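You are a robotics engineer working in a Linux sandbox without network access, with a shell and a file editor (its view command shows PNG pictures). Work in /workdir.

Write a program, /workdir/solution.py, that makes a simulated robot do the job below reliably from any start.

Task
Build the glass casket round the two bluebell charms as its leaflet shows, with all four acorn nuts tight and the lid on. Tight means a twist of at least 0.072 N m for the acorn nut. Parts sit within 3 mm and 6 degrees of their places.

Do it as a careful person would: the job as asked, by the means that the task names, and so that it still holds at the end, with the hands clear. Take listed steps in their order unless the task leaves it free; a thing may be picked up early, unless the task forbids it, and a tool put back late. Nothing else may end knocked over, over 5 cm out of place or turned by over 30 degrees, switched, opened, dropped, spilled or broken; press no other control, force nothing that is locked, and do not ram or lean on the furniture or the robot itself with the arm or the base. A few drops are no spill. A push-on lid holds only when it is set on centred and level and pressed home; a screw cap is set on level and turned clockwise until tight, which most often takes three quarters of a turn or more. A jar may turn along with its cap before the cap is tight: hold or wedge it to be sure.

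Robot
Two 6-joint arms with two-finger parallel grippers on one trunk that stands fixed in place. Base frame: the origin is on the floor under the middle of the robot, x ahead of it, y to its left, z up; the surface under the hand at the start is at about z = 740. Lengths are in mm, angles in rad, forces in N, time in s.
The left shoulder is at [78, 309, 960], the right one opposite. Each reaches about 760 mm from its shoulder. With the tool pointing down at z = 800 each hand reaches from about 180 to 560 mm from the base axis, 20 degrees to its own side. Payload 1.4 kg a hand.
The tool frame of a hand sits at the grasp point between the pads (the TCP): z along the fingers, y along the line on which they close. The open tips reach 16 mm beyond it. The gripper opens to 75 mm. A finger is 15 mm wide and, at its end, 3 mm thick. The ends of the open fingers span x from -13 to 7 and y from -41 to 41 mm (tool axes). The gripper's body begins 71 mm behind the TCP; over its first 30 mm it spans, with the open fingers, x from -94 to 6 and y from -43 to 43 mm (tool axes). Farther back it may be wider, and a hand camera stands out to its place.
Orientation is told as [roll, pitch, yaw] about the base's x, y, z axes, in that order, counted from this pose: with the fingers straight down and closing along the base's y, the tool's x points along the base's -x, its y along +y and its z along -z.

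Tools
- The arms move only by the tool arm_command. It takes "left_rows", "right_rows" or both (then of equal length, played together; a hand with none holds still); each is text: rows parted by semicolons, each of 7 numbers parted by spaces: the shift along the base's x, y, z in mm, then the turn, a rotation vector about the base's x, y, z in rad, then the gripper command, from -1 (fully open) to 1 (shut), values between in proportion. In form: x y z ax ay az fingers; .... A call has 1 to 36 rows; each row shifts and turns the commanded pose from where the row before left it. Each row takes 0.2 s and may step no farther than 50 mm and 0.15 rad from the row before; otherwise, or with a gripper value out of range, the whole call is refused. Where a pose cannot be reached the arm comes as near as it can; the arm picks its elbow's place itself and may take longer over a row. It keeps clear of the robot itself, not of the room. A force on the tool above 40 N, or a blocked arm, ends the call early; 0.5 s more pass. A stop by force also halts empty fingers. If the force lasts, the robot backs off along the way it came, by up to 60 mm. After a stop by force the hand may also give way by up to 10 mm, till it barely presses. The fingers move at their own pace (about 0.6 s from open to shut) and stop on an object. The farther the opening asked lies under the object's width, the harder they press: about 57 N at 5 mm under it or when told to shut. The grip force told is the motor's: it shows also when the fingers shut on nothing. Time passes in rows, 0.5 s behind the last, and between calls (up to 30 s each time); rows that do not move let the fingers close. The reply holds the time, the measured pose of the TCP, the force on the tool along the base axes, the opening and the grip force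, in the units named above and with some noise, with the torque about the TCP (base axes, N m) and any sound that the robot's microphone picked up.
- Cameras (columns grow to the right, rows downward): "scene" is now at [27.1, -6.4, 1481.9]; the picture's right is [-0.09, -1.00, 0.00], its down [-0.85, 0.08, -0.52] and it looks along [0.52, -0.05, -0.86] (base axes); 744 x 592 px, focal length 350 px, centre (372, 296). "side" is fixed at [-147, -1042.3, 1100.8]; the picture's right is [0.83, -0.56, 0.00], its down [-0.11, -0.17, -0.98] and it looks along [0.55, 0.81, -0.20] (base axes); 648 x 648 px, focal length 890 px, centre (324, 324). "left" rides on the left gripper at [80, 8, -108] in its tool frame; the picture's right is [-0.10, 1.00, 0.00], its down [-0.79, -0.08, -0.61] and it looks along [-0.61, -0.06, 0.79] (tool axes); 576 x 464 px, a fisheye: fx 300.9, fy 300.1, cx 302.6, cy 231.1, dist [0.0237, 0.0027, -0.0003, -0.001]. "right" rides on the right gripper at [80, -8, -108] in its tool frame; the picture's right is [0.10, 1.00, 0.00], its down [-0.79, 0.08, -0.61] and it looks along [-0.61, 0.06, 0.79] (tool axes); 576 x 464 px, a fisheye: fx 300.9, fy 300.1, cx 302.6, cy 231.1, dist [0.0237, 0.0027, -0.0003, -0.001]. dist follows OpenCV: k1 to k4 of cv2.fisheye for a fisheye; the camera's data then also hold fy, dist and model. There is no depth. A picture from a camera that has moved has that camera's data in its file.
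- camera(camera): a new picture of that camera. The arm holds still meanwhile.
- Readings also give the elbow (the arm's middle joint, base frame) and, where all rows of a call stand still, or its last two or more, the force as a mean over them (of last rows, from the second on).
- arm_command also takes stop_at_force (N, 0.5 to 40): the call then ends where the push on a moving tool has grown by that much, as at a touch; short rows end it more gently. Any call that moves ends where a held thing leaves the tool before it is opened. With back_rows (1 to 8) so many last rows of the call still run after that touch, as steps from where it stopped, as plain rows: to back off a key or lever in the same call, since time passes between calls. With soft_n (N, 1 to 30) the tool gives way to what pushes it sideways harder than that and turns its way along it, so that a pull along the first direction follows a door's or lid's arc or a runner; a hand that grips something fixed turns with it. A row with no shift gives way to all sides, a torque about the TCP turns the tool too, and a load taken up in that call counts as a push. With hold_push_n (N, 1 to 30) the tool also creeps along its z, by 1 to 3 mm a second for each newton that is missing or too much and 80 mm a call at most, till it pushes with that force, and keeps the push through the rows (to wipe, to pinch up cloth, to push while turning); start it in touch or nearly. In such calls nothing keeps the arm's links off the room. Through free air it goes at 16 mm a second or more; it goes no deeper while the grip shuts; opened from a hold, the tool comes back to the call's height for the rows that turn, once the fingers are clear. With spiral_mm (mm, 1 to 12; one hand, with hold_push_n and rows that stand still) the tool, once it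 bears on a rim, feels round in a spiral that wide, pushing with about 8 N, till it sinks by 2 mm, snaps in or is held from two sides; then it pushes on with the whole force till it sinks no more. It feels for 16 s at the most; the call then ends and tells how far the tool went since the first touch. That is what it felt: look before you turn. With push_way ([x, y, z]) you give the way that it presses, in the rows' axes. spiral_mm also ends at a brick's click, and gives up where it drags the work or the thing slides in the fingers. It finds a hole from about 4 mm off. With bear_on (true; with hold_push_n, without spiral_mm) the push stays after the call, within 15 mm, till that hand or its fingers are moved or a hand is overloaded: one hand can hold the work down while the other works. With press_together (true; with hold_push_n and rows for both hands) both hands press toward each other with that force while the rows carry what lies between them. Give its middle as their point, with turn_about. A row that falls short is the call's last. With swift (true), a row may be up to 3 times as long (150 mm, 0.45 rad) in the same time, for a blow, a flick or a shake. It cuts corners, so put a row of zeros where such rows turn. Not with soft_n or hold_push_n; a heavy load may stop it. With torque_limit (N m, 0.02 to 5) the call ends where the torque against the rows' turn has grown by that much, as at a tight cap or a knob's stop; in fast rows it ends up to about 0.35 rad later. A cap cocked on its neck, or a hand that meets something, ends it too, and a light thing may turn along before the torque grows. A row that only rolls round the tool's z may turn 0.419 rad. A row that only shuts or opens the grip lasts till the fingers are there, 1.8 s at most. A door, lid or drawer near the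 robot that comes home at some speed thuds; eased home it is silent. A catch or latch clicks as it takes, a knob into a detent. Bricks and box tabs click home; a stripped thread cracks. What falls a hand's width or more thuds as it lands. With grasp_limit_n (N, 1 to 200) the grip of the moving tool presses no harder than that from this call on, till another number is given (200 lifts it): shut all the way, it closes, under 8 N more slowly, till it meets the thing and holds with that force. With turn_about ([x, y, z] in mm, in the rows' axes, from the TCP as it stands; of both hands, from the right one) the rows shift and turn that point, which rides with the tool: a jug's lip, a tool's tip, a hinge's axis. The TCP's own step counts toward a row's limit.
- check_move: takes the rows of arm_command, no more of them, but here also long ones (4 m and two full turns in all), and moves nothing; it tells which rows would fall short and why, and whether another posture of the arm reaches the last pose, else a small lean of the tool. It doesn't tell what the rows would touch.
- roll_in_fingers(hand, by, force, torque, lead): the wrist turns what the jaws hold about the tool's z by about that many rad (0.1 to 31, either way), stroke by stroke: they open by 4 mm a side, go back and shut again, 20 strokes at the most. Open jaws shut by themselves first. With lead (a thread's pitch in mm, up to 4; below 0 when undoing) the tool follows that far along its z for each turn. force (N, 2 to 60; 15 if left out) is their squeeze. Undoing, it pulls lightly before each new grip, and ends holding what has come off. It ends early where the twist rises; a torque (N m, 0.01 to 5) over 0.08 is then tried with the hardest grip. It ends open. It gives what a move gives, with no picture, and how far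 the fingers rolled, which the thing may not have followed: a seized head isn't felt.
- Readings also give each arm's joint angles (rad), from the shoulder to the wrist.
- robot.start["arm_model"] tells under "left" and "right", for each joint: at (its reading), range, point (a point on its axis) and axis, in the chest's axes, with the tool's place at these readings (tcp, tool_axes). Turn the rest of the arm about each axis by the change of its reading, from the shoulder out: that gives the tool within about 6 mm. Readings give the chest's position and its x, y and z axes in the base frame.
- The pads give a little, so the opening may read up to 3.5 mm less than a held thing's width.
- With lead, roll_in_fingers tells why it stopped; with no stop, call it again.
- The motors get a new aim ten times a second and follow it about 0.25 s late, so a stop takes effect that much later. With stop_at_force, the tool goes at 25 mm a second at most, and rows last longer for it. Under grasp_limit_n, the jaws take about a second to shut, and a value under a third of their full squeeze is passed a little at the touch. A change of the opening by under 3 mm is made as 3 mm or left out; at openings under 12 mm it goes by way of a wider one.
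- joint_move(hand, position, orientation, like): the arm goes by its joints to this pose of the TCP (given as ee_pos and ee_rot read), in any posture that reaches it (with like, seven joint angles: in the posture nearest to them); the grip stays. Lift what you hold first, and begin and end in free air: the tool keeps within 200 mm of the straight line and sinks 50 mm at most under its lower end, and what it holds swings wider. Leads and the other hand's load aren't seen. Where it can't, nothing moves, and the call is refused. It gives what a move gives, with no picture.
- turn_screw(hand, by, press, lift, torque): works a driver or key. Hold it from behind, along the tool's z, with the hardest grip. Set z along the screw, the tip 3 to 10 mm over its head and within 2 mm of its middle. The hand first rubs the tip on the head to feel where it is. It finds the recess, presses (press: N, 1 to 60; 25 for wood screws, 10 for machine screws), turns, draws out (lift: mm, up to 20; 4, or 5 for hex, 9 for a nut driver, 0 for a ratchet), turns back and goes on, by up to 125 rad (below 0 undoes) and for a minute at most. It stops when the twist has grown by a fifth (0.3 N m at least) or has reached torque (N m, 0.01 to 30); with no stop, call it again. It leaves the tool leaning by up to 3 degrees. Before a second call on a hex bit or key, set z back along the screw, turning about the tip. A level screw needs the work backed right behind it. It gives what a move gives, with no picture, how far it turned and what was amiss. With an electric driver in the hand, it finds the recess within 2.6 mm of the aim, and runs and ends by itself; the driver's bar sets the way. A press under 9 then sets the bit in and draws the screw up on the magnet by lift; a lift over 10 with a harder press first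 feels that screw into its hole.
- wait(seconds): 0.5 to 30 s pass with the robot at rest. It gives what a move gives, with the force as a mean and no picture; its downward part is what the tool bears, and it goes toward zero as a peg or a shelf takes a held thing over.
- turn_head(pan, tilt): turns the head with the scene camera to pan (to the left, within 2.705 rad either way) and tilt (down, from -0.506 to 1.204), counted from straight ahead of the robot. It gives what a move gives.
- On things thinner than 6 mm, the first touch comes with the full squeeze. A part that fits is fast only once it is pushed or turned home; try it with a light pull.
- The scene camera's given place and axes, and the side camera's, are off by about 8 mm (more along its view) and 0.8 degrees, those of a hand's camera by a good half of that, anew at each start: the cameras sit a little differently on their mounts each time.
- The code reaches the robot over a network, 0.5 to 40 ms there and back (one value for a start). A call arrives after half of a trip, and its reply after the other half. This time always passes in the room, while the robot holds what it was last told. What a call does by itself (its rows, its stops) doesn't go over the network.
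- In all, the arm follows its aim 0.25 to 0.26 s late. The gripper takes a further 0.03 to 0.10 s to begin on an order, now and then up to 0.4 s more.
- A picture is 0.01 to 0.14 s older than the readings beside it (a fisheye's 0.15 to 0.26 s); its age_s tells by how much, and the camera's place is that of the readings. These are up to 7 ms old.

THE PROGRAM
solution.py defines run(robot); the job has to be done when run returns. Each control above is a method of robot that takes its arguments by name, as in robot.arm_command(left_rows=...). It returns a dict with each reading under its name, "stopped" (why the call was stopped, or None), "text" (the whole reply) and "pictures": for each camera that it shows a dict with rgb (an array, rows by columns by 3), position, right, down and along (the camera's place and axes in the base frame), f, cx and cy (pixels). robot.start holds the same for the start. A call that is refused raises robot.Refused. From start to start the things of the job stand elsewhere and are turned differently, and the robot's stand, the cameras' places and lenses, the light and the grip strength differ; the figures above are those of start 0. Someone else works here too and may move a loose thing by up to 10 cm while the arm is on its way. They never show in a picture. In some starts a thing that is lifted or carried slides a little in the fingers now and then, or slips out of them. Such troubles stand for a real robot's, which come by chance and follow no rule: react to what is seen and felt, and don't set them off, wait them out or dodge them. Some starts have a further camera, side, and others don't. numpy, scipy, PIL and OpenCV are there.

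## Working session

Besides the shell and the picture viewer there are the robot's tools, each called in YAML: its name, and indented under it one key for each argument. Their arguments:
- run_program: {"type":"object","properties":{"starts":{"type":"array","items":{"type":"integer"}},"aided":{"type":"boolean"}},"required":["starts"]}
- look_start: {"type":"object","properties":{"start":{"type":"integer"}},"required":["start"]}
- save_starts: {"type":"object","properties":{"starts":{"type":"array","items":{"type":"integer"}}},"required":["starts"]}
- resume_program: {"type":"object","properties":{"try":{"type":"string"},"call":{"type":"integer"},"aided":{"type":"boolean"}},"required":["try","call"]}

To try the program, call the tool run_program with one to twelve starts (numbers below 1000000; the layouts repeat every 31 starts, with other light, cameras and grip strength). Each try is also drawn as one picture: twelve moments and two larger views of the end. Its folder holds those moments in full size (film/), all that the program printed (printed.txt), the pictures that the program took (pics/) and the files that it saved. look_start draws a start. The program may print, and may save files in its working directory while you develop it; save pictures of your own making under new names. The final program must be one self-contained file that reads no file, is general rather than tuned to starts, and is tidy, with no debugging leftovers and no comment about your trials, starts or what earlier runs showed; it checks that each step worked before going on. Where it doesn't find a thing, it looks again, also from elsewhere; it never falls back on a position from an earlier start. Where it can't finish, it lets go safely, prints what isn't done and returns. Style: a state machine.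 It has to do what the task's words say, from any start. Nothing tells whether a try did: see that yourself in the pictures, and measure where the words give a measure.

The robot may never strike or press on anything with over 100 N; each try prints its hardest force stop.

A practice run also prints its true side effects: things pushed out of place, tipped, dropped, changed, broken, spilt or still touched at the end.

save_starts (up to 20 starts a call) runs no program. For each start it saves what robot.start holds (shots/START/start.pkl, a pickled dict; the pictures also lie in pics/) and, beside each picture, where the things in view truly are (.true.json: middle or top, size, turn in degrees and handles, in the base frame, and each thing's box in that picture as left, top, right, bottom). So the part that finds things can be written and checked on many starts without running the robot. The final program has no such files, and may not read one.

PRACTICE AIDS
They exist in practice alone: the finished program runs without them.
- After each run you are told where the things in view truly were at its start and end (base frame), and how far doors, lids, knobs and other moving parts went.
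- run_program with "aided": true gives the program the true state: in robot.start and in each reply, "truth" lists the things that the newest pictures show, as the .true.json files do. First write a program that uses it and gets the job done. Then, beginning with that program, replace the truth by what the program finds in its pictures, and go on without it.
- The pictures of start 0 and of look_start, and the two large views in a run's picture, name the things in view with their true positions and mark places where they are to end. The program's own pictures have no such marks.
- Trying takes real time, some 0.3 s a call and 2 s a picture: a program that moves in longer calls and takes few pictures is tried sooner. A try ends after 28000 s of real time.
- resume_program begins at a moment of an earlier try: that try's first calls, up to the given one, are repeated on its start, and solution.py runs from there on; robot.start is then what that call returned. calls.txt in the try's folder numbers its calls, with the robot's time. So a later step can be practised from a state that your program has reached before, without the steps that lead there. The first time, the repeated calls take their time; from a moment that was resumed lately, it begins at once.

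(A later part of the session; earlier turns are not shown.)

```bash
cd /workdir && cat src/j_nuts.py
```

```text
# ---------------------------------------------------------------- the acorn nuts

NUT_SEAT, THREAD, LEAD = POST_TOP + RIM_THICK, 4.4, 0.7
NUT_GRIPS = upright_nut_grips([0])
RIM_BARS = [(x, y) for x in (-25, 0, 25) for y in (-37.5, 37.5)] + [(x, y) for x in (-57.5, 57.5) for y in (-8, 8)]
SPINNING_GRIP, TIGHTENING_GRIP, TIGHT = 11, 40, 0.105
FREE_TURNS = 5.7


def stood_up(grip, spots):
    """Poses in which a lying nut, held with this grip, can be let go to stand: upright, or so nearly that it rights itself."""
    for lean in np.arange(0, 21, 5) * DEG:
        T = pose(ry(lean * np.sign(grip.pose[0, 2])), (0, 0, 6.2 * np.sin(lean)))
        if apply(T @ grip.pose, BULK_POINTS)[:, 2].min() > 9:
            for (spot, cost), yaw in itertools.product(spots, np.arange(18) * np.pi / 9):
                yield flat(*spot, TABLE, yaw) @ T, cost + 20 * lean


class Fastener(Gatherer):
    """Stands the nuts up, starts them on their studs, runs them down and tightens them."""

    def stud_place(self, stud):
        return apply(self.base.pose, (*stud, NUT_SEAT))

    def stud_arm(self, stud):
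        arm = self.nearest_arm(self.stud_place(stud))
        if not self.stroke_range(arm, stud):
            raise Trouble("a stud is out of reach")
        return arm

    def on_stud(self, stud, yaw, height=0.0):
        """Pose of a hand that holds a nut that high over the rim."""
        return flat(*self.stud_place(stud) + height * UP, yaw) @ NUT_GRIPS[0].pose

    def stroke_range(self, arm, stud):
        """The hand's yaws, in clockwise order, through the longest stroke that it can make round a stud."""
        yaws = arm.azimuth(self.stud_place(stud)) + np.arange(120, -121, -7.5) * DEG
        fine = [min(arm.spare(self.on_stud(stud, yaw, z)) for z in (-5, 27)) > 10
                and self.scene.clearance(placed(arm.side, self.on_stud(stud, yaw), BULK_POINTS), [arm.held]) > 1 for yaw in yaws]
        runs = [[yaw for yaw, _ in run] for good, run in itertools.groupby(zip(yaws, fine), lambda entry: entry[1]) if good]
        return max((run for run in runs if len(run) > 5), key=len, default=[])

    def uprighting(self, nut, arms):
        """A plan that stands a lying nut where one of the arms can take it from straight above."""
        ways = [(0, arm, grip) for arm in arms for grip in NUT_GRIPS[::2]]
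        spots = [(T[:2, 3], cost + onward_cost(ways, T)) for T, cost in self.spots(nut, 12, arms)]
        return plan(self, nut, lambda grip: stood_up(grip, spots), UPRIGHTING_GRIPS)

    def laying_ready(self, nut):
        """A plan that lays a lying nut down so that it can be stood up next."""
        choices = [grip for grip in UPRIGHTING_GRIPS if -0.55 < grip.tilt < 0 or grip.tilt > 0.75]
        poses = self.resting_poses(nut, [(0, arm, grip) for arm in self.arms for grip in choices])[:120]
        return plan(self, nut, [(T, cost + pick_cost(self, Thing("nut", T), [nut], choices)) for T, cost in poses])

    def plan_nut(self, nut, stud):
        """A plan that takes a nut upright to a stud, after standing it up and bringing it near as needed."""
        arm = self.stud_arm(stud)
        start = self.on_stud(stud, self.stroke_range(arm, stud)[1])
        for k in range(7):
            if not nut.studied:
                self.study(nut)
            if stands(nut):
                chosen = plan(self, nut, lambda grip: [(start @ inv(grip.pose), 0)], NUT_GRIPS, [arm])
                if chosen is not None and chosen.cost < 25 + 5 * k:
                    return chosen
                staging = None
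            else:
                staging = self.uprighting(nut, [arm]) or self.uprighting(nut, self.arms) or self.laying_ready(nut)
            staging = staging or plan(self, nut, self.resting_poses(nut, arms=[arm])) or plan(self, nut, self.resting_poses(nut))
            if staging is None:
                self.free(nut)
            else:
                self.shift_to(nut, staging)
        raise Trouble("a nut does not come to stand within reach")

    def turn(self, arm, stud, yaws, height, **options):
        return arm.send([forward(arm.side, arm.motors(self.on_stud(stud, yaw, height))) for yaw in yaws], **options)

    def twist_felt(self, arm):
        return self.reply[arm.name + "_wrist_torque"][2]

    def held_over(self, arm, stud):
        """Looks where the held nut is, counted from its seat on a stud."""
        arm.send([], hold=1)
        view = arm.look()
        register(view, self.base)
        return (view.pose @ inv(arm.mount) @ arm.hold)[:3, 3] - self.stud_place(stud)

    def start_nut(self, arm, stud):
        """Sets the held nut on its stud and gives it the first stroke. Lets go only where it is seen to be on the stud."""
        nut, yaws = arm.held, self.stroke_range(arm, stud)[1:]
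        for attempt in range(3):
            seat = inv(self.base.pose) @ self.on_stud(stud, yaws[0]) @ arm.hold
            seat[:3, 3] = (*stud, NUT_SEAT)
            goal = self.line_up(arm, seat, THREAD + 4 + 2 * attempt, 0.5)
            height = THREAD + press_down(arm, shift(z=THREAD) @ goal, 0, beyond=3)
            say('   on stud', height, dif(goal, arm.pose))
            axis = shift(*self.stud_place(stud))
            stroke = [axis @ flat(0, 0, height - 7, yaw - yaws[0]) @ inv(axis) @ goal for yaw in yaws]
            arm.send([forward(arm.side, arm.motors(T)) for T in stroke])
            miss, low = self.held_over(arm, stud), arm.pose
            arm.rise(4, 4)
            pulled = self.held_over(arm, stud)
            say('   started', miss, 'pulled', pulled - miss, dif(low, arm.pose), arm.push)
            caught = pulled[2] - miss[2] < 1.5
            if norm(miss[:2]) < 2.2 and height > THREAD - 2.5 or caught:
                press_down(arm, low, 0, beyond=1)
                nut.turned, nut.tried, arm.held = yaws[0] - yaws[-1], [], None
                self.base.parts[nut] = flat(*stud, NUT_SEAT, 0)
                self.base.put(self.base.pose)
                self.lift_off(arm, stud, yaws[-1])
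                return
            arm.rise(20, 6)
        raise Trouble("a nut does not go on its stud")

    def lift_off(self, arm, stud, yaw):
        arm.grip = 1 - NUT_GRIPS[0].opening / 37.5
        self.turn(arm, stud, [yaw], 1, hold=3)
        self.turn(arm, stud, [yaw], 27, hold=0)

    def regrip(self, arm, nut, stud, yaw, force):
        """From just above a nut on its stud, looks, comes down and shuts the hand on it. Gives the hand's height."""
        view, self.base.anchor = arm.look(), None
        if not sight(self, view, self.base, 12, 0.25) and not sight(self, view, self.base, within=60, turn=0.8):
            raise Lost(self.base)
        height = max(THREAD - LEAD * nut.turned / (2 * np.pi), 0) * 0.5 + 2.8
        arm.glide(self.on_stud(stud, yaw, height + 2), hold=1)
        arm.settle(self.on_stud(stud, yaw, height), (1.5, 1.5, 1.2), 1.0 * DEG, 3)
        arm.relax()
        if not 9 < arm.shut(force) < 16:
            self.lift_off(arm, stud, yaw)
            raise Lost(nut, "is not on its stud")
        return height

    def run_down(self, nut, stud):
        """Spins a started nut most of the way down, with a grip that slips before the casket would turn along."""
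        arm = self.stud_arm(stud)
        yaws = self.stroke_range(arm, stud)
        while nut.turned + yaws[0] - yaws[-1] < 2 * np.pi * FREE_TURNS:
            arm.grip = 1 - NUT_GRIPS[0].opening / 37.5
            arm.travel(self.on_stud(stud, yaws[0], 27))
            height = self.regrip(arm, nut, stud, yaws[0], SPINNING_GRIP)
            self.turn(arm, stud, yaws, height - 7)
            say('   stroke', self.twist_felt(arm), arm.gap, arm.force)
            nut.turned += yaws[0] - yaws[-1]
            self.lift_off(arm, stud, yaws[-1])
            yaws = self.stroke_range(arm, stud)

    def plan_steadying(self, arm, stud, shunned):
        """A short stroke, and a pose in which the other hand's shut fingers bear on the rim well away from it. With their cost."""
        helper, yaws, poses = self.other(arm), self.stroke_range(arm, stud), []
        strokes = [yaws[i:i + 9] for i in range(0, max(len(yaws) - 8, 1), 2)] if yaws else []
        swept = [cKDTree(np.vstack([placed(arm.side, self.on_stud(stud, yaw, z), BULK_POINTS) for yaw in stroke[::4] for z in (2, 27)]))
                 for stroke in strokes]
        for (x, y), yaw, lean in itertools.product(RIM_BARS * bool(yaws), np.arange(24) * np.pi / 12, np.arange(-50, 51, 10) * DEG):
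            T = hand_pose((0, 0, 0), heading(self.base.pose) + yaw, 0, lean)
            tips = apply(T, [(1, side, 16.5) for side in (-2.5, 2.5)])
            T[:3, 3] = self.stud_place((x, y)) - tips[tips[:, 2].argmin()]
            if norm(stud - (x, y)) > 90 and T[:2, 2] @ unit((self.stud_place(stud) - T[:3, 3])[:2]) > 0.3:
                askew = abs(np.cos(yaw) if abs(y) > 30 else np.sin(yaw))
                cost = reach_cost(helper, T) + 5 * askew + max(120 - norm(stud - (x, y)), 0) / 4
                poses.append((cost + 15 * shunned.count((arm, (x, y))), (x, y), T))
        chosen = (np.inf, None, None, None)
        for cost, bar, T in sorted(poses, key=lambda entry: entry[0]):
            if cost >= chosen[0]:
                break
            apart = [tree.query(placed(helper.side, T, BULK_POINTS))[0].min() for tree in swept]
            cost += max(110 - max(apart), 0) / 3 + room_cost(helper, T, 0, self.scene.one("rim"))
            if max(apart) > 40 and cost < chosen[0]:
                chosen = (cost, strokes[np.argmax(apart)], bar, inv(self.base.pose) @ T)
        return chosen

    def plan_tightening(self, nut, stud):
        """Which arm turns, through which yaws, and where the other one bears on the casket. What failed before is shunned."""
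        cost, yaws, bar, bearing, arm = min(((*self.plan_steadying(arm, stud, nut.tried), arm) for arm in self.arms), key=lambda way: way[0])
        if cost == np.inf:
            raise Trouble("no way to steady the casket")
        say('   steady', arm.name[0], stud, bar, round(cost))
        nut.tried.append((arm, bar))
        return arm, yaws, bearing

    def tighten(self, nut, stud):
        """Turns a nut in small steps until it is felt to be tight, while the other hand holds the casket down."""
        arm, yaws, bearing = self.plan_tightening(nut, stud)
        helper = self.other(arm)
        arm.grip, helper.grip = 1 - NUT_GRIPS[0].opening / 37.5, 1.0
        arm.travel(self.on_stud(stud, yaws[0], 27))
        arm.busy = helper.busy = True
        helper.travel(above(helper, self.base.pose @ bearing, 40))
        sight(self, helper.look(), self.base, 12, 0.25)
        helper.settle(shift(z=10) @ self.base.pose @ bearing, (1.5, 1.5, 3), 1.5 * DEG, 4)
        self.base.anchor = None
        miss = press_down(helper, self.base.pose @ bearing, 3, beyond=4)
        say('   helper', miss, dif(self.base.pose @ bearing, helper.pose), helper.force)
        if abs(miss) > 3.5:
            raise Trouble("the %s hand misses the rim" % helper.name)
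        drag = []
        for yaw in yaws:
            self.turn(arm, stud, [yaw], 27)
            drag.append(self.twist_felt(arm))
        say('   drag', np.round(drag, 3))
        tight = TIGHT + max(np.median(drag[1:]), 0.025)
        for _ in range(40):
            self.turn(arm, stud, yaws[::-1], 27)
            height, felt = self.regrip(arm, nut, stud, yaws[0], TIGHTENING_GRIP), []
            for yaw in yaws:
                self.turn(arm, stud, [yaw], height - 5)
                felt.append(self.twist_felt(arm))
                if len(felt) > 2 and min(felt[-2:]) > tight:
                    break
            say('   felt', felt, arm.gap)
            self.lift_off(arm, stud, yaw)
            if min(felt[-2:]) > tight:
                helper.rise(40)
                arm.busy = helper.busy = False
                return
        raise Trouble("a nut does not get tight")
```

```bash
cd /workdir && cat src/d_arm.py
```

```text
# ---------------------------------------------------------------- one arm

# An arm's errors: joint zeros, give under gravity and play (shoulder turn, two wrist joints); the tool's seat; the arm's stand.
JOINTS, SEAT, STAND = slice(0, 13), slice(13, 19), slice(19, 25)
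ERROR_UNITS = np.r_[[DEG] * 13, np.repeat([1, DEG, 1, DEG], 3)]
ERROR_SPREAD = ERROR_UNITS * np.r_[0.5, 0.3, 0.4, 2.5, 2, 2, 0.03, 0.06, 0.15, 0.25, 0.04, 0.05, 0.06,
                                   0.5, 0.5, 0.5, 0.15, 0.15, 0.15, 1.2, 1.2, 0.8, 0.2, 0.35, 0.05]
PLAY = 0.15 * DEG


def typical_errors(side):
    return ERROR_UNITS * np.r_[0, 0.4, 0.4, 0, 0, 0, 0.06, 0.04, 0.48, 0.34, -0.12, 0.05, 0.14,
                               -0.25, 0, -0.15, 0.18, -0.3, 0, 0, 0, 0.7, 0.2 * side, -0.78, 0]


def error_basis(side, q, slack):
    """Matrix that turns the error parameters into link angles minus motor angles."""
    torque = gravity_torques(side, q)
    basis = np.c_[np.eye(6), np.diag(torque - (0, 10, 4.8, 0, 0, 0))[:, 1:5], np.zeros((6, 3))]
    basis[0, 10] = slack
    basis[3, 11], basis[4, 12] = np.tanh(torque[3:5] / 0.04)
    return basis


class Arm:
    """Moves a hand to true poses. `aim` is the commanded pose in the motors' own reckoning."""

    def __init__(self, rig, name):
        self.rig, self.name, self.side = rig, name, 1 if name == "left" else -1
        self.errors = typical_errors(self.side)
        # The readings give the right place in the middle of the arm's range, whatever the joints' zeros.
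        self.middle = np.array([400.0, 300 * self.side, 950])
        _, points, axes = chain(self.side, inverse(self.side, hand_pose(self.middle, 0))[0])
        self.trim = np.cross(axes, points - self.middle).T
        self.mount = nominal_mount(self.side)
        self.q, self.slack, self.grip = None, 0.0, -1.0
        self.note(rig.robot.start)
        self.aim, self.aim_known = self.reading, False

    def note(self, reply):
        roll, pitch, yaw = reply[self.name + "_ee_rot"]
        self.reading = pose(rz(yaw) @ ry(pitch) @ rx(roll) @ DOWN, reply[self.name + "_ee_pos"])
        q = inverse(self.side, self.reading)[0]
        if self.q is not None:
            self.slack = np.clip(self.slack + (q[0] - self.q[0]) / PLAY, -1, 1)
        self.q, self.gap = q, reply[self.name + "_finger_gap"]
        self.force = np.array(reply[self.name + "_force"])

    @property
    def stand(self):
        return shift(*(self.middle + self.trim @ self.errors[:6])) @ twist(self.errors[STAND]) @ shift(*-self.middle)

    def links(self, q, slack=0.0):
        return q + error_basis(self.side, q, slack) @ self.errors[JOINTS]

    def true(self, q, slack=0.0):
        return self.stand @ forward(self.side, self.links(q, slack)) @ twist(self.errors[SEAT])

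    def solve(self, T):
        """The links' angles at a true pose, and the reach that is left."""
        return inverse(self.side, inv(self.stand) @ T)

    @property
    def pose(self):
        return self.true(self.q, self.slack)

    def motors(self, T):
        links = self.solve(T @ inv(twist(self.errors[SEAT])))[0]
        q = links - self.errors[:6]
        return q + links - self.links(q)

    def spare(self, T):
        """Reach to spare at a pose, in mm; it is negative, too, near the end of a joint's range."""
        links, reach = self.solve(T)
        q = links - self.errors[:6]
        room = min((q - JOINT_LOW).min(), (JOINT_HIGH - q).min()) - 0.06
        extension = norm(FOREARM) * np.cos(q[2] - np.arctan2(FOREARM[2], FOREARM[0]))
        motor_reach = UPPER_ARM + norm(FOREARM) - np.sqrt(UPPER_ARM ** 2 + FOREARM @ FOREARM + 2 * UPPER_ARM * extension)
        return min(reach, motor_reach, 1000 * room)

    def azimuth(self, p):
        d = np.asarray(p)[:2] - shoulder(self.side)[:2]
        return np.arctan2(d[1], d[0])

    def distance(self, p):
        return norm(np.asarray(p)[:2] - shoulder(self.side)[:2])

    def rows(self, aims, hold):
        rows = []
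        for aim in aims:
            rows.append(" ".join("%.5f" % v for v in (*between(self.aim, aim), self.grip)))
            self.aim = aim
        return rows + ["0 0 0 0 0 0 %.5f" % self.grip] * hold

    def send(self, aims, hold=2, **options):
        """Plays a row for each aim. Returns why the robot stopped early, or None."""
        rows = self.rows(aims, hold)
        for i in range(0, len(rows), 36):
            reply = self.rig.call("arm_command", **{self.name + "_rows": ";".join(rows[i:i + 36])}, **options)
            if reply["stopped"]:
                break
        if reply["stopped"]:
            self.lose_aim()
        return reply["stopped"]

    def lose_aim(self):
        self.aim, self.aim_known = self.reading, False

    def regain_aim(self):
        """In free air, sets the commanded pose to a known one."""
        if self.aim_known:
            return
        R = self.reading[:3, :3] @ DOWN
        angles = [np.arctan2(R[2, 1], R[2, 2]), -np.arcsin(R[2, 0]), np.arctan2(R[1, 0], R[0, 0])]
        aim = self.reading
        try:
            self.rig.call("joint_move", hand=self.name, position=aim[:3, 3].tolist(),
                          orientation=[float(a) for a in angles], like=np.insert(self.q, 2, 0).tolist())
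            self.aim, self.aim_known = aim, True
        except self.rig.robot.Refused:
            self.lose_aim()

    def swing(self, goals, pace=36.0, hold=2):
        """Goes through the poses by the joints."""
        aims, q0 = [], inverse(self.side, self.aim)[0]
        for goal in goals:
            q1 = self.motors(goal)
            way = [forward(self.side, q0 + (q1 - q0) * u) for u in np.linspace(0, 1, 7)]
            steps = np.array([between(a, b) for a, b in zip(way, way[1:])]) * 6
            length = max(norm(steps[:, :3], axis=1).max(), norm(steps[:, 3:], axis=1).max() * 290)
            aims += [forward(self.side, q0 + (q1 - q0) * u) for u in eased(length, pace)]
            q0 = q1
        stopped = self.send(aims, hold)
        lag = between(self.aim, self.reading)
        if norm(lag[:3]) > 11 or norm(lag[3:]) > 2.5 * DEG:
            self.lose_aim()
        return stopped

    def glide(self, goal, pace=12.0, hold=2, start=None, **options):
        """Moves the aim along a straight line by as much as lies between `start` (the hand) and the goal."""
        start = self.pose if start is None else start
        step = between(start, goal)
        first, aims = forward(self.side, self.motors(start)), []
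        for u in eased(max(norm(step[:3]), norm(step[3:]) * 200), pace):
            there = forward(self.side, self.motors(moved(start, step * u)))
            aims.append(pose(there[:3, :3] @ first[:3, :3].T @ self.aim[:3, :3],
                             self.aim[:3, 3] + there[:3, 3] - first[:3, 3]))
        return self.send(aims, hold, **options)

    def nudge(self, move, **options):
        return self.glide(shift(*move) @ self.pose, **options)

    def rise(self, height, pace=10.0):
        """Lifts the hand straight up, as far as the arm reaches."""
        goal = shift(z=height) @ self.pose
        while goal[2, 3] > self.pose[2, 3] + 8 and self.spare(goal) < min(0, self.spare(self.pose)):
            goal = shift(z=-3) @ goal
        for _ in range(3):
            if goal[2, 3] - self.pose[2, 3] < 3:
                break
            self.glide(shift(z=max(self.push, -5) + 5) @ goal, pace, hold=1)

    def settle(self, goal, within=(1.0, 1.0, 2.0), turn=0.6 * DEG, tries=6, axes=np.eye(3)):
        """Corrects the hand's place until it is within the bounds along the given axes."""
        for _ in range(tries):
            now = self.pose
            miss = (goal[:3, 3] - now[:3, 3]) @ axes
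            if (abs(miss) < within).all() and norm(log(goal[:3, :3] @ now[:3, :3].T)) < turn:
                return True
            miss *= abs(miss) > 0.5 * np.array(within)
            if self.glide(pose(goal[:3, :3], now[:3, 3] + axes @ miss), hold=1):
                break
        return False

    def open_to(self, gap):
        self.grip = float(np.clip(1 - gap / 37.5, -1, 1))
        self.send([], hold=2)

    @property
    def push(self):
        """How far the aim lies below the hand: some mm in free air, and about 1 more for each newton."""
        return self.reading[2, 3] - self.aim[2, 3]

    def relax(self, push=0.0):
        if self.aim_known and self.push > push + 1:
            self.send([shift(z=self.push - push) @ self.aim], hold=0)

    def shut(self, force):
        self.grip = 1.0
        for _ in range(3):
            if not self.send([], hold=2, grasp_limit_n=force):
                break
        return self.gap

    def look(self):
        view = View(self.rig.robot.camera(camera=self.name)["pictures"][self.name])
        view.arm, view.q, view.slack, view.gap = self, self.q, self.slack, self.gap
        view.pose = self.pose @ self.mount
        for solid in gripper_solids(self.gap):
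            view.hide(apply(inv(self.mount), solid))
        if self.gap > 70:
            self.open_view = copy.copy(view)
        return view

    def find_mount(self, views):
        """Finds the camera's true seat from the open fingers in its pictures."""
        shape, nominal = open_gripper_shape(self.side), nominal_mount(self.side)
        spread, bare = (6, 6, 6, 0.01, 0.01, 0.01), [View(view.picture) for view in views]
        for view in bare:
            view.pose = nominal
        guesses = [shift(*nominal[:3, 2] * z) for z in range(-15, 16, 3)]
        seat = best(refine([view], shape, guess, spread, prior=np.eye(4))
                    for view in bare[:3] for guess in slide(view, shape, guesses, 20)[:3])
        seat = refine(bare, shape, seat.pose, spread, 3, np.eye(4))
        self.mount = inv(seat.pose) @ nominal
        return seat.score


def eased(length, pace):
    """Fractions of a way, in steps no longer than `pace`, with a gentle start and end."""
    count = int(np.ceil(length / pace + 1e-9))
    if count < 3:
        return np.arange(1, count + 1) / count
    steps = np.r_[0.4, np.ones(count), 0.6, 0.25]
    return np.cumsum(steps) / steps.sum()


# ---------------------------------------------------------------- both arms and their calibration

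class Rig:
    """The robot. Sightings of parts that rest on the table tell how far its arms are from their readings."""

    def __init__(self, robot):
        self.robot, self.scene = robot, Scene()
        self.arms = [Hand(self, "left"), Hand(self, "right")]
        self.left, self.right = self.arms
        self.anchors, self.levels, self.sightings, self.calibrated = [], [], [], False
        self.covariance = np.diag(np.tile(ERROR_SPREAD, 2) ** 2)

    def call(self, control, **arguments):
        self.reply = getattr(self.robot, control)(**arguments)
        for arm in self.arms:
            arm.note(self.reply)
        return self.reply

    def other(self, arm):
        return self.arms[arm is self.left]

    def _misfit(self, arm, q, slack, seen, anchor):
        """Where a part was seen relative to its anchor, and how that changes with the parameters."""
        n = len(ERROR_SPREAD)
        tool, (_, points, axes) = arm.true(q, slack), chain(arm.side, arm.links(q, slack))
        T, W = tool @ arm.mount @ seen, flat(*self.anchors[anchor])
        p = T[:3, 3]
        J, i, k = np.zeros((6, 2 * n + 4 * len(self.anchors))), n * self.arms.index(arm), 2 * n + 4 * anchor
        own = J[:, i:i + n]
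        axes = axes @ arm.stand[:3, :3].T
        own[:, JOINTS] = np.c_[np.cross(axes, p - apply(arm.stand, points)), axes].T @ error_basis(arm.side, q, slack)
        own[:3, :6] += arm.trim
        for part, frame, pivot in ((SEAT, tool[:3, :3], tool[:3, 3]), (STAND, np.eye(3), arm.middle)):
            own[:, part] = np.block([[frame, np.cross(frame.T, p - pivot).T], [0 * frame, frame]])
        J[0, k] = J[1, k + 1] = J[2, k + 2] = J[5, k + 3] = -1
        return between(W, T), J

    def learn(self, view, fit, level, anchor=None):
        """Takes in a sighting of a part lying at that level. Returns its anchor: a new one if it has moved."""
        noise = np.linalg.inv(fit.information + np.diag([0.1] * 3 + [1e3] * 3))
        noise = 3 * noise + np.diag([0.45] * 3 + [0.07 * DEG] * 3) ** 2
        sighting = (view.arm, view.q, view.slack, inv(view.pose) @ fit.pose)
        if anchor is not None:
            miss, J = self._misfit(*sighting, anchor)
            if miss @ np.linalg.solve(J @ self.covariance @ J.T + noise, miss) > 90:
                anchor = None
        if anchor is None:
            anchor = len(self.anchors)
            self.anchors.append(np.array([*fit.pose[:2, 3], level, heading(fit.pose)]))
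            self.levels.append(level)
        self.sightings.append((*sighting, anchor, np.linalg.inv(noise)))
        self._solve()
        view.pose = view.arm.true(view.q, view.slack) @ view.arm.mount
        fit.pose = view.pose @ sighting[3]
        return anchor

    def _solve(self):
        n = len(ERROR_SPREAD)
        prior = np.r_[np.tile(ERROR_SPREAD, 2), np.tile([300, 300, 0.5, 3], len(self.anchors))] ** -2.0
        for k in range(12):
            distrust = 0.5 if k < 5 and not self.calibrated else 1
            H, g = np.diag(prior), np.zeros(len(prior))
            g[:2 * n] = prior[:2 * n] * np.concatenate([arm.errors - typical_errors(arm.side) for arm in self.arms])
            g[2 * n + 2::4] = prior[2 * n + 2::4] * (np.array(self.anchors)[:, 2] - self.levels)
            for *sighting, weight in self.sightings:
                miss, J = self._misfit(*sighting)
                used = np.flatnonzero(J.any(0))
                JW = J[:, used].T @ weight / (1 + miss @ weight @ miss / 12) ** distrust
                H[np.ix_(used, used)] += JW @ J[:, used]
                g[used] += JW @ miss
            self.covariance = np.linalg.inv(H)
            step = -self.covariance @ g
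            for arm, change in zip(self.arms, step[:2 * n].reshape(2, n)):
                arm.errors += change
            for anchor, change in zip(self.anchors, step[2 * n:].reshape(-1, 4)):
                anchor += change
            if -step @ g < 0.3 and distrust == 1:
                break
```

```bash
cd /workdir && cat src/e_scene.py
```

```text
# ---------------------------------------------------------------- what is on the table

def centred(x, y, low, high):
    return (-x, -y, low), (x, y, high)


def patch(x, y, z, pitch=12.0):
    return [(a, b, z) for a in np.linspace(-x, x, int(2 * x / pitch) + 2) for b in np.linspace(-y, y, int(2 * y / pitch) + 2)]


def frame(x, y, z, pitch=10.0):
    return [p for p in patch(x, y, z, pitch) if abs(p[0]) == x or abs(p[1]) == y]


def pane_shape(half):
    shape = Shape()
    add_pane(shape, half)
    return shape


SHAPES = {"base": base_shape(), "rim": rim_shape(), "lid": lid_shape(), "cushion": cushion_shape(),
          "disc": disc_shape(), "bail": add_bail(Shape()), "charm": add_bail(disc_shape()),
          "nut": nut_shape(), "walled base": base_shape((0, 1, 2, 10, 11)), "rack": rack_shape((0, 0, 0, 0)),
          "nut board": Convex(np.array(frame(135, 35, 0) + frame(135, 35, BOARD))),
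          "long pane": pane_shape(54), "short pane": pane_shape(34)}
SOLIDS = {
    "base": [centred(65, 45, 0, FLOOR)] + [((x - 6, y - 6, 0), (x + 6, y + 6, POST_TOP)) for x, y in STUDS]
    + [((x - 2, y - 2, 0), (x + 2, y + 2, STUD_TOP)) for x, y in STUDS],
    "rim": [((-64, y - 6.5, 0), (64, y + 6.5, RIM_THICK)) for y in (-37.5, 37.5)]
    + [((x - 6.5, -44, 0), (x + 6.5, 44, RIM_THICK)) for x in (-57.5, 57.5)],
    "lid": [centred(56, 36, 0, 10), centred(7, 7, 0, 26)],
    "cushion": [centred(49, 29, 0, 12)],
    "charm": [centred(16.5, 7, 0, 8), centred(7, 16.5, 0, 8), centred(13, 13, 0, 11), ((0, -5, 2), (35, 5, 7))],
    "nut": [centred(6, 6, 0, 14), centred(3, 3, 0, 18)],
    "rack": [centred(65, 95, 0, BOARD)] + [((-29, y - 8, 0), (29, y + 8, 20)) for y in (-72, -24, 24, 72)],
    "long pane": [centred(54, 1.5, 0, PANE_HEIGHT)],
    "short pane": [centred(34, 1.5, 0, PANE_HEIGHT)],
    "rim board": [centred(70, 50, 0, BOARD)] + [((x - 4, -46, 0), (x + 4, 46, RIM_REST)) for x in (-36, 36)],
    "nut board": [centred(135, 35, 0, BOARD)],
    "bead board": [centred(85, 75, 0, BOARD), centred(62, 62, 0, 30), ((-70, -330, 0), (70, -110, 70)), ((-90, -520, 0), (90, -330, 140))],
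    "leaflet": [((z * LEAFLET_LEAN - 3, -214, 0), (200, 214, z + 20)) for z in range(0, 260, 20)],
    "wall": [((15, -900, 0), (300, 900, 900))],
    "slab": [((-200, -445, 810), (155, 445, 890))],
    "guard": [((-200, -460, 795), (172, 460, 900))],
}


class Thing:
    def __init__(self, kind, T):
        self.anchor, self.groove, self.parts, self.views = None, None, {}, []
        self.seated, self.misses, self.failures = False, 0, []
        self.become(kind, T)

    def become(self, kind, T):
        self.kind, self.pose, self.solids, self.studied = kind, T, np.array(SOLIDS[kind], float), False

    @property
    def shape(self):
        if not self.parts:
            return SHAPES[self.kind]
        walled = any(part.kind == "rim" for part in self.parts)
        shape = Shape().join(SHAPES["walled base" if walled else self.kind], np.eye(4))
        for part, seat in self.parts.items():
            shape.join(part.shape, seat, edges=part.kind == "rim" and part.seated or self.kind == "rack")
        return shape

    def put(self, T):
        """Sets the pose of the thing and of the parts that it carries."""
        self.pose = T
        for part, seat in self.parts.items():
            part.pose = T @ seat

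    @property
    def middle(self):
        return apply(self.pose, self.solids[0].mean(0))

    def corners(self):
        return apply(self.pose, box_corners(self.solids[:, 0].min(0), self.solids[:, 1].max(0)))

    def bodies(self, first=0):
        return [apply(self.pose, box_corners(low, high)) for low, high in self.solids[first:]]

    @property
    def place(self):
        return self.pose[:3, 3]

    def distance(self, points):
        """How far each point is outside the thing."""
        local = apply(inv(self.pose), points)[:, None]
        outside = np.maximum(self.solids[:, 0] - local, local - self.solids[:, 1])
        return (norm(np.maximum(outside, 0), axis=2) + np.minimum(outside.max(2), 0)).min(1)

    def skin(self, pitch=9.0):
        """Points all over the thing's boxes, in its own frame."""
        grids = [itertools.product(*(np.linspace(a, b, int((b - a) / pitch) + 2) for a, b in zip(low, high)))
                 for low, high in self.solids]
        return np.array([point for grid in grids for point in grid])


class Scene:
    def __init__(self):
        self.things, self.outline = [], None

    def add(self, kind, T):
        self.things.append(Thing(kind, T))
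        return self.things[-1]

    def all(self, *kinds):
        return [thing for thing in self.things if thing.kind in kinds]

    def one(self, kind):
        return self.all(kind)[0]

    def inside(self, points):
        """How far points are from the table's edge, inward."""
        return np.array([cv2.pointPolygonTest(self.outline, (float(p[0]), float(p[1])), True) for p in points])

    def free_around(self, points, ignore=()):
        """For points on the table, the distance to the nearest thing or edge."""
        points = np.c_[points[:, :2], np.full(len(points), TABLE + 4)]
        return np.min([self.inside(points)] + [thing.distance(points) for thing in self.things if thing not in ignore], axis=0)

    def clearance(self, points, ignore=(), table=True):
        """The least distance of the points from the things and the table."""
        least = min(points[:, 2].min() - TABLE, 40) if table else 40
        for thing in self.things:
            if thing in ignore:
                continue
            corners = thing.corners()
            near = points[((points > corners.min(0) - least) & (points < corners.max(0) + least)).all(1)]
            if len(near):
                least = min(least, thing.distance(near).min())
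            if least <= 0:
                break
        return least


# ---------------------------------------------------------------- moving among the things

SPARE = 18.0


class Hand(Arm):
    """An arm that knows the scene and what it holds."""

    def __init__(self, rig, name):
        super().__init__(rig, name)
        self.scene, self.held, self.hold, self.least_gap = rig.scene, None, None, 0.0
        self.parked = self.busy = False

    def send(self, aims, hold=2, **options):
        stopped = super().send(aims, hold, **options)
        if self.held is not None:
            self.held.put(self.pose @ self.hold)
            thing, slipped = self.held, "left the tool" in (stopped or "")
            if slipped:
                super().send([], hold=4)
            if self.gap < self.least_gap:
                self.held = None
                thing.put(flat(*thing.place[:2], TABLE, heading(thing.pose)))
                raise Lost(thing, "slipped out of the fingers")
            if slipped:
                raise Lost(thing, "has shifted in the fingers")
        return stopped

    def points(self, gap=None):
        points = hand_points(self.gap if gap is None else gap)
        return points if self.held is None else np.vstack([points, apply(self.hold, self.held.skin())])

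    def room(self, T, gap=None, ignore=(), table=True):
        return self.scene.clearance(placed(self.side, T, self.points(gap)), (*ignore, self.held), table)

    def way_room(self, poses):
        """The least clearance on the way that `swing` takes through the poses."""
        points, least = self.points(), 40
        joints = [inverse(self.side, T)[0] for T in poses]
        for q0, q1 in zip(joints, joints[1:]):
            for u in np.linspace(0, 1, int(abs(q1 - q0).max() / 0.04) + 3):
                T = forward(self.side, q0 + (q1 - q0) * u)
                least = min(least, self.scene.clearance(placed(self.side, T, points), [self.held]))
                if least < 0:
                    return least
        return least

    def within_reach(self, T, spare=SPARE):
        """The pose, drawn toward the shoulder and with the fingers swung outward as far as it has to be."""
        inward = -np.r_[unit(T[:2, 3] - shoulder(self.side)[:2]), 0]
        for _ in range(60):
            q, reach = self.solve(T)
            if reach < spare:
                T = shift(*3 * inward) @ T
            elif 1000 * (JOINT_HIGH[3] - 0.06 - q[3] + self.errors[3]) < spare:
                T = moved(T, np.r_[inward, np.cross(UP, inward) * DEG])
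            else:
                break
        return T

    def raised(self, T, level, inward):
        rise = max(level - apply(T, self.points())[:, 2].min(), 0)
        back = unit(shoulder(self.side)[:2] - T[:2, 3]) * np.clip(self.distance(T[:3, 3]) - 280, 0, inward)
        return self.within_reach(shift(*back, rise) @ T) if rise or inward else T

    def travel(self, goal):
        """Goes to a pose, over the things where the direct way is not clear."""
        other = self.rig.other(self)
        if not other.parked and not other.busy:
            other.park()
        self.parked = False
        self._route(goal)

    def way_to(self, goal):
        start = self.pose
        if norm(between(start, goal)[:3]) < 60 and self.way_room([start, goal]) >= min(20, self.room(start), self.room(goal)) - 1.5:
            return [goal]
        ways = []
        for level, inward in [(level, 0) for level in range(750, 961, 30)] + [(870, 80), (930, 80), (900, 160)]:
            aloft = [self.raised(T, level, inward) for T in (start, goal)]
            lack = max(20 - self.way_room(aloft), *(min(20, self.room(T)) - 1.5 - self.way_room([T, high])
                                                    for T, high in zip((start, goal), aloft)))
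            lack += 100 * (min(self.spare(T) for T in aloft) < -30)
            ways.append((lack, aloft + [goal]))
            if lack <= 0:
                break
        return min(ways[::-1], key=lambda way: way[0])[1]

    def _route(self, goal):
        for _ in range(2):
            way = self.way_to(goal)
            if not self.aim_known and self.room(self.pose) < 12 and len(way) > 1:
                self.glide(way[0], pace=20, hold=0)
            if self.room(self.pose) >= 12:
                self.regain_aim()
            stopped = self.swing([T for T in way if T is goal or norm(between(self.pose, T)) > 3], pace=36 if self.held is None else 24)
            if stopped:
                raise Trouble("the %s arm was stopped: %s" % (self.name, stopped))
            miss = between(self.pose, goal)
            if norm(miss[:3]) < 25 and norm(miss[3:]) < 8 * DEG:
                return
            say('   SHORT', dif(self.pose, goal), self.rig.reply['text'][:300])
        raise Trouble("the %s hand does not get to its place" % self.name)

    def park(self):
        self._route(hand_pose((200, 500 * self.side, 1000), 0.95 * self.side))
        self.parked = True

    def viewpoint(self, target, turn=0.0, tilt=0.0, lean=0.0, distance=90.0, aside=(15, 0)):
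        """A clear pose within reach, near the one asked for, from which the camera sees the target."""
        for more_tilt, more_distance in sorted(itertools.product(np.arange(0, 0.9, 0.1), range(0, 160, 15)),
                                               key=lambda more: more[0] * 150 + more[1]):
            for less_turn in (1, 0.7, 0.4, 0):
                T = hand_pose((0, 0, 0), self.azimuth(target) + turn * less_turn, tilt + more_tilt, lean)
                T[:3, 3] = target - T[:3, :3] @ (*aside, distance + more_distance)
                if self.spare(T) > SPARE and self.distance(T[:3, 3]) > 170 and self.room(T) > 20:
                    return T
        raise Trouble("the %s hand finds no place to look from" % self.name)

    def overlook(self, target, turn):
        """A clear pose from which the camera looks down on a small thing, steeply and from near by. With its cost."""
        choices = []
        for pitch, roll, ahead, distance in itertools.product(
                np.arange(-0.3, 1.1, 0.1), np.sign(turn) * np.arange(0.4, 2, 0.3), (-30, 0, 40, 80), (55, 75, 100, 140, 190)):
            R = rz(self.azimuth(target)) @ ry(-pitch) @ rz(roll) @ DOWN
            T = pose(R, target - R @ (ahead, 0, distance))
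            line = target - apply(T, self.mount[:3, 3])
            slope = np.arccos(-unit(line)[2])
            cost = norm(line) + 150 * abs(slope - 0.45) + 20 * abs(roll - turn) + 30 * abs(pitch) + 0.2 * abs(ahead)
            choices.append((cost + 100 * (ahead < 0 and distance < 140), T))
        return next(((cost, T) for cost, T in sorted(choices, key=lambda choice: choice[0])
                     if self.spare(T) > SPARE and self.distance(T[:3, 3]) > 150 and self.room(T, 75) > 20), (np.inf, None))
```

```bash
cd /workdir && cat src/k_builder.py
```

```text
# ---------------------------------------------------------------- the job

CUSHION_SEATS = [flat(0, 0, FLOOR, turn) for turn in HALVES]
SLOTS = {"long pane": [flat(0, y, FLOOR, 0) for y in (37, -37)], "short pane": [flat(x, 0, FLOOR, np.pi / 2) for x in (57, -57)]}
RIM_SEATS = [flat(0, 0, POST_TOP, turn) for turn in HALVES]
LID_SEATS = [flat(0, 0, POST_TOP - 2, turn) for turn in HALVES]
BAIL_TIP, PANE_FACE = 35.2, 35.5
FOOTPRINT = np.array(patch(65, 45, 4, 16))
SETBACKS_IN_A_ROW, SETBACKS_IN_ALL, IDLE_STEPS = 10, 45, 40


class Builder(Fastener):
    """The states. Each does one piece of the job, checks it, and names the state that follows."""

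    def __init__(self, robot):
        super().__init__(robot)
        self.nuts, self.tight = {}, set()
        self.lost, self.interrupted = [], None
        self.progress = self.setbacks = self.recent_setbacks = self.idle_steps = 0

    def step(self, state):
        self.attempt = None
        try:
            following = getattr(self, state)()
        except Exception as trouble:
            print("%s: %s" % (state, trouble))
            say(*[] if isinstance(trouble, Trouble) else [print(traceback.format_exc()[-900:])])
            self.note_setback(state, trouble)
            following = "recover"
        self.idle_steps += 1
        progress = sum(thing.seated for thing in self.scene.things) + len(self.tight)
        if progress > self.progress:
            self.progress, self.recent_setbacks, self.idle_steps = progress, 0, 0
        stuck = self.recent_setbacks > SETBACKS_IN_A_ROW or self.setbacks > SETBACKS_IN_ALL or self.idle_steps > IDLE_STEPS
        return None if following is None or state == "give_up" else "give_up" if stuck else following

    def note_setback(self, state, trouble):
        self.setbacks, self.recent_setbacks = self.setbacks + 1, self.recent_setbacks + 1
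        if isinstance(trouble, Lost) and trouble.thing not in self.lost:
            self.lost.append(trouble.thing)
        if self.attempt is not None:
            thing, chosen = self.attempt
            thing.failures.append((chosen.arm, chosen.grip))
        if state != "recover":
            self.interrupted = state

    def unseated(self, *kinds):
        return [thing for thing in self.scene.all(*kinds) if not thing.seated]

    def survey(self):
        self.take_stock()
        self.calibrate_arms()
        return "find_parts"

    def find_parts(self):
        if self.missing():
            self.search_table((self.scene.all("nut board") + [self.base])[0].place)
        return "place_base"

    def choose_site(self):
        """A place for the casket where an upright hand reaches each stud, and the panes' and the rim's arms reach well."""
        loose, rack = self.scene.all("cushion", "lid", *SMALL), self.scene.one("rack")
        pane_arm, rim_arm = self.nearest_arm(rack.place), self.nearest_arm(self.scene.one("rim").place)
        sites, marks = [], np.c_[np.vstack([STUDS, (0, 37), (0, -37), (57, 0), (-57, 0)]), np.zeros(8)]
        for x, y, yaw in itertools.product(range(280, 471, 10), range(-160, 161, 10), np.arange(12) * np.pi / 12):
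            T = flat(x, y, TABLE, yaw)
            points = apply(T, marks)[:, :2]
            studs = np.min([norm(points[:4] - shoulder(side)[:2], axis=1) for side in (1, -1)], axis=0)
            slots = norm(points[4:] - shoulder(pane_arm.side)[:2], axis=1)
            over = np.r_[studs - 415, (slots - 450) * 0.6, (rim_arm.distance((x, y)) - 470) * 0.6, (290 - points[:4, 0]) * 1.5]
            if studs.max() < 462:
                sites.append(((np.maximum(over, 0) ** 2).sum() / 150, T))
        chosen, least = None, np.inf
        for cost, T in sorted(sites, key=lambda site: site[0]):
            if cost >= least:
                break
            points = apply(T, FOOTPRINT)
            edge = self.scene.inside(points).min()
            room = self.scene.clearance(points, [self.base, *loose], table=False)
            if min(edge, room) > 4:
                cost += max(20 - edge, 0) / 2 + max(25 - room, 0) / 3 + max(60 - rack.distance(points).min(), 0) / 6
                cost += sum(4 for thing in loose if thing.distance(points).min() < 20)
                chosen, least = (T, cost) if cost < least else (chosen, least)
        if chosen is None:
            raise Trouble("no room to build the casket")
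        say('site', show(chosen), least)
        return Thing("base", chosen)

    def place_base(self):
        self.site = self.site or self.choose_site()
        miss = between(self.base.pose, self.site.pose)
        if norm(miss[:2]) < 10 and abs(wrap(miss[5], np.pi)) < 0.12:
            self.site = None
            return "fit_cushion"
        points = apply(self.site.pose, FOOTPRINT)
        in_the_way = [thing for thing in self.scene.all("cushion", "lid", *SMALL) if thing.distance(points).min() < 20]
        if in_the_way:
            self.put_aside(in_the_way[0])
            return "place_base"
        chosen = plan(self, self.base, [(self.site.pose @ pose(rz(turn)), 0) for turn in HALVES])
        if chosen is None:
            self.free(self.base)
            return "place_base"
        self.shift_to(self.base, chosen)
        self.look_again(chosen.arm, self.base)
        return "place_base"

    def seat_of(self, chosen):
        return inv(self.base.pose) @ chosen.target

    def leave(self, arm, seat, opening, within):
        """Lets go of a part in the casket. It counts as seated if it is seen within those bounds (mm across, mm up, tilt, turn)."""
        thing = arm.held
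        release(arm, opening, 50)
        self.base.parts[thing] = seat
        self.base.put(self.base.pose)
        found = self.inspect(arm, thing)
        miss = between(seat, found)
        bounds = np.minimum(np.array(within) * (1 + 0.2 * thing.misses), (2.8, 2.8, 5.5, 5.5))
        fits = (np.array([norm(miss[:2]), abs(miss[2]), norm(miss[3:5]) / DEG, abs(miss[5]) / DEG]) < bounds).all()
        if thing.kind == "charm":
            fits &= abs(apply(found, (BAIL_TIP, 0, 0))[1]) < PANE_FACE + 0.5 + 0.3 * thing.misses
        if not fits or thing.kind in ("cushion", "charm"):
            self.base.parts[thing] = found
            self.base.put(self.base.pose)
        if not fits:
            thing.misses += 1
            raise Trouble("the %s is not in its place" % thing.kind)
        thing.seated = True

    def fit_cushion(self):
        for cushion in self.unseated("cushion"):
            chosen = self.plan_for(cushion, CUSHION_SEATS)
            seat, arm = self.seat_of(chosen), self.fetch(cushion, chosen)
            self.line_up(arm, seat, 3.5, 0.6)
            self.leave(arm, seat, 66, (1.8, 1.5, 2, 2.5))
        return "fit_charms"

    def charm_seats(self):
        """The free recesses. Both bails point the same way across the casket, and keep clear of the panes."""
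        cushion, seats = self.base.parts[self.scene.one("cushion")], []
        for x, y, _ in apply(cushion, [(RECESS, 0, 0), (-RECESS, 0, 0)]):
            seats += [flat(x, np.clip(-0.8 * way, y - 0.6, y + 0.6), FLOOR + RECESS_FLOOR, way * np.pi / 2)
                      for way in (1, -1) if way * cushion[1, 3] < 0.6]
        for taken in (self.base.parts[charm] for charm in self.scene.all("charm") if charm.seated):
            seats = [seat for seat in seats if seat[0, 3] * taken[0, 3] < 0 < seat[1, 0] * taken[1, 0]]
        return seats

    def fit_charms(self):
        charms = self.unseated("charm")
        if not charms:
            return "fit_panes"
        charm = min(charms, key=lambda charm: (norm((charm.place - self.base.place)[:2]) > 60, pick_cost(self, charm)))
        chosen = self.plan_for(charm, self.charm_seats())
        seat, arm = self.seat_of(chosen), self.fetch(charm, chosen)
        self.line_up(arm, seat, 3.8, 0.6)
        self.leave(arm, seat, 40, (2, 1.6, 3.5, 4))
        return "fit_charms"

    def fit_panes(self):
        rack, panes = self.scene.one("rack"), self.unseated(*SLOTS)
        if not panes:
            return "return_rack"
        taken = [self.base.parts[pane][:3, 3] for pane in self.scene.all(*SLOTS) if pane.seated]
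        plans = [(plan(self, pane, [(self.base.pose @ slot @ pose(rz(turn)), 0) for slot in SLOTS[pane.kind] for turn in HALVES
                                    if all(norm(slot[:3, 3] - place) > 5 for place in taken)], end_cost=seating_cost), pane)
                 for pane in [pane for pane in panes if pane in self.base.parts] or panes]
        chosen, pane = min(plans, key=lambda entry: np.inf if entry[0] is None else entry[0].cost)
        if chosen is None or chosen.cost > 30 and pane in rack.parts:
            sliding = self.plan_rack() if pane in rack.parts else None
            if sliding is not None or chosen is None:
                self.slide_rack(sliding)
                return "fit_panes"
        seat, arm = self.seat_of(chosen), self.fetch(pane, chosen)
        self.insert(arm, seat, POST_TOP - FLOOR, 0.5)
        self.leave(arm, seat, 12, (2.4, 2, 4, 4))
        return "fit_panes"

    def return_rack(self):
        if self.rack_home is None:
            return "gather_nuts"
        away = between(self.rack_home, self.scene.one("rack").pose)
        chosen = self.plan_rack_home() if norm(away[:2]) > 38 or abs(away[5]) > 22 * DEG else None
        if chosen is None:
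            return "gather_nuts"
        self.slide_rack(chosen)
        return "return_rack"

    def gather_nuts(self):
        """Brings far nuts near while the rim is still there to rake with."""
        for nut in self.unseated("nut") if self.unseated("rim") else ():
            if pick_cost(self, nut) > 12:
                if not nut.studied:
                    self.study(nut)
                chosen = self.uprighting(nut, self.arms) or plan(self, nut, self.resting_poses(nut))
                if chosen is None or chosen.cost > 40:
                    self.free(nut)
                else:
                    self.shift_to(nut, chosen)
                    self.study(nut)
                return "gather_nuts"
        return "fit_rim"

    def fit_rim(self):
        for rim in self.unseated("rim"):
            chosen = self.plan_for(rim, RIM_SEATS)
            seat, arm = self.seat_of(chosen), self.fetch(rim, chosen)
            self.insert(arm, seat, STUD_TOP - POST_TOP, 0.6)
            self.leave(arm, seat, 24, (2, 1.8, 2, 2))
        return "fit_nuts"

    def fit_nuts(self):
        for k, nut in self.nuts.items():
            self.run_down(nut, STUDS[k])
        free = [k for k in range(4) if k not in self.nuts]
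        if not free:
            return "tighten_nuts"
        k, nut = min(itertools.product(free, self.unseated("nut")),
                     key=lambda pair: self.stud_arm(STUDS[pair[0]]).distance(pair[1].middle))
        self.start_nut(self.fetch(nut, self.plan_nut(nut, STUDS[k])), STUDS[k])
        self.nuts[k], nut.seated = nut, True
        return "fit_nuts"

    def tighten_nuts(self):
        for k in (0, 2, 1, 3):
            if self.nuts[k] not in self.tight:
                self.tighten(self.nuts[k], STUDS[k])
                self.tight.add(self.nuts[k])
        return "fit_lid"

    def fit_lid(self):
        for lid in self.unseated("lid"):
            chosen = self.plan_for(lid, LID_SEATS)
            seat, arm = self.seat_of(chosen), self.fetch(lid, chosen)
            self.insert(arm, seat, 6, 0.6, 22)
            self.leave(arm, seat, 34, (2, 1.8, 2, 2.5))
        return "finish"

    def finish(self):
        for arm in self.arms:
            arm.grip = -1.0
            arm.park()
        return None

    def clear_hands(self):
        for arm in self.arms:
            if arm.busy or arm.room(arm.pose) < 10:
                if arm.held is None and arm.gap > 3:
                    arm.open_to(max(arm.gap, 26))
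                arm.rise(40)
            arm.busy = False
        for arm in self.arms:
            if arm.held is not None:
                self.put_back(arm)

    def forget(self, thing):
        """Takes a charm or nut out of the scene, to be sought anew."""
        self.scene.things.remove(thing)
        self.forgotten.append(thing)
        self.base.parts.pop(thing, None)
        self.nuts = {k: nut for k, nut in self.nuts.items() if nut is not thing}

    def find_pane(self, pane):
        """Looks whether a pane has dropped into one of the casket's slots or back into its groove."""
        rack = self.scene.one("rack")
        for holder, seats in ((self.base, SLOTS[pane.kind]), (rack, [rack.parts.get(pane, pane.groove)])):
            holder.parts.pop(pane, None)
            for seat in seats:
                if all(norm((seat - other)[:3, 3]) > 5 for other in holder.parts.values()):
                    T = holder.pose @ seat
                    view = self.look_at(T[:3, 3] + 25 * UP, wrap(heading(T) + np.pi / 2 - self.nearest_arm(T[:3, 3]).azimuth(T[:3, 3]), np.pi), 70)
                    sight(self, view, holder)
                    fit = best(refine([view], pane.shape, holder.pose @ seat @ shift(x), (6, 0.5, 0.5, 0.05, 0.005, 0.005), axes=T[:3, :3])
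                               for x in (range(-18, 19, 6) if holder is rack else [0]))
                    say('   pane', holder.kind, fit.score, dif(T, fit.pose))
                    if fit.score > 0.4:
                        holder.parts[pane] = inv(holder.pose) @ fit.pose
                        return holder.put(holder.pose)
        raise Lost(pane, "is not found")

    def recover(self):
        """Gets the hands free and clear, and finds again what was lost."""
        self.clear_hands()
        near = self.base.place
        while self.lost:
            thing = self.lost[-1]
            if thing.kind in SMALL and thing in self.scene.things:
                self.forget(thing)
                near = thing.middle
            elif thing.kind in PANES:
                self.find_pane(thing)
            elif thing.kind in LARGE:
                self.base.parts.pop(thing, None)
                self.find_again(thing)
            self.lost.pop()
        if self.interrupted != "survey" and self.missing():
            self.search_table(near, self.interrupted != "find_parts")
        return "fit_nuts" if self.interrupted == "tighten_nuts" else self.interrupted

    def give_up(self):
        lacking = [thing.kind for thing in self.unseated("cushion", "charm", *SLOTS, "rim", "nut", "lid")] + self.missing()
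        print("Not done. Not in place: %s. Nuts tight: %d of 4." % (", ".join(lacking) or "nothing", len(self.tight)))
        self.clear_hands()
        return self.finish()


def run(robot):
    builder, state = Builder(robot), "survey"
    while state is not None:
        state = builder.step(state)
```

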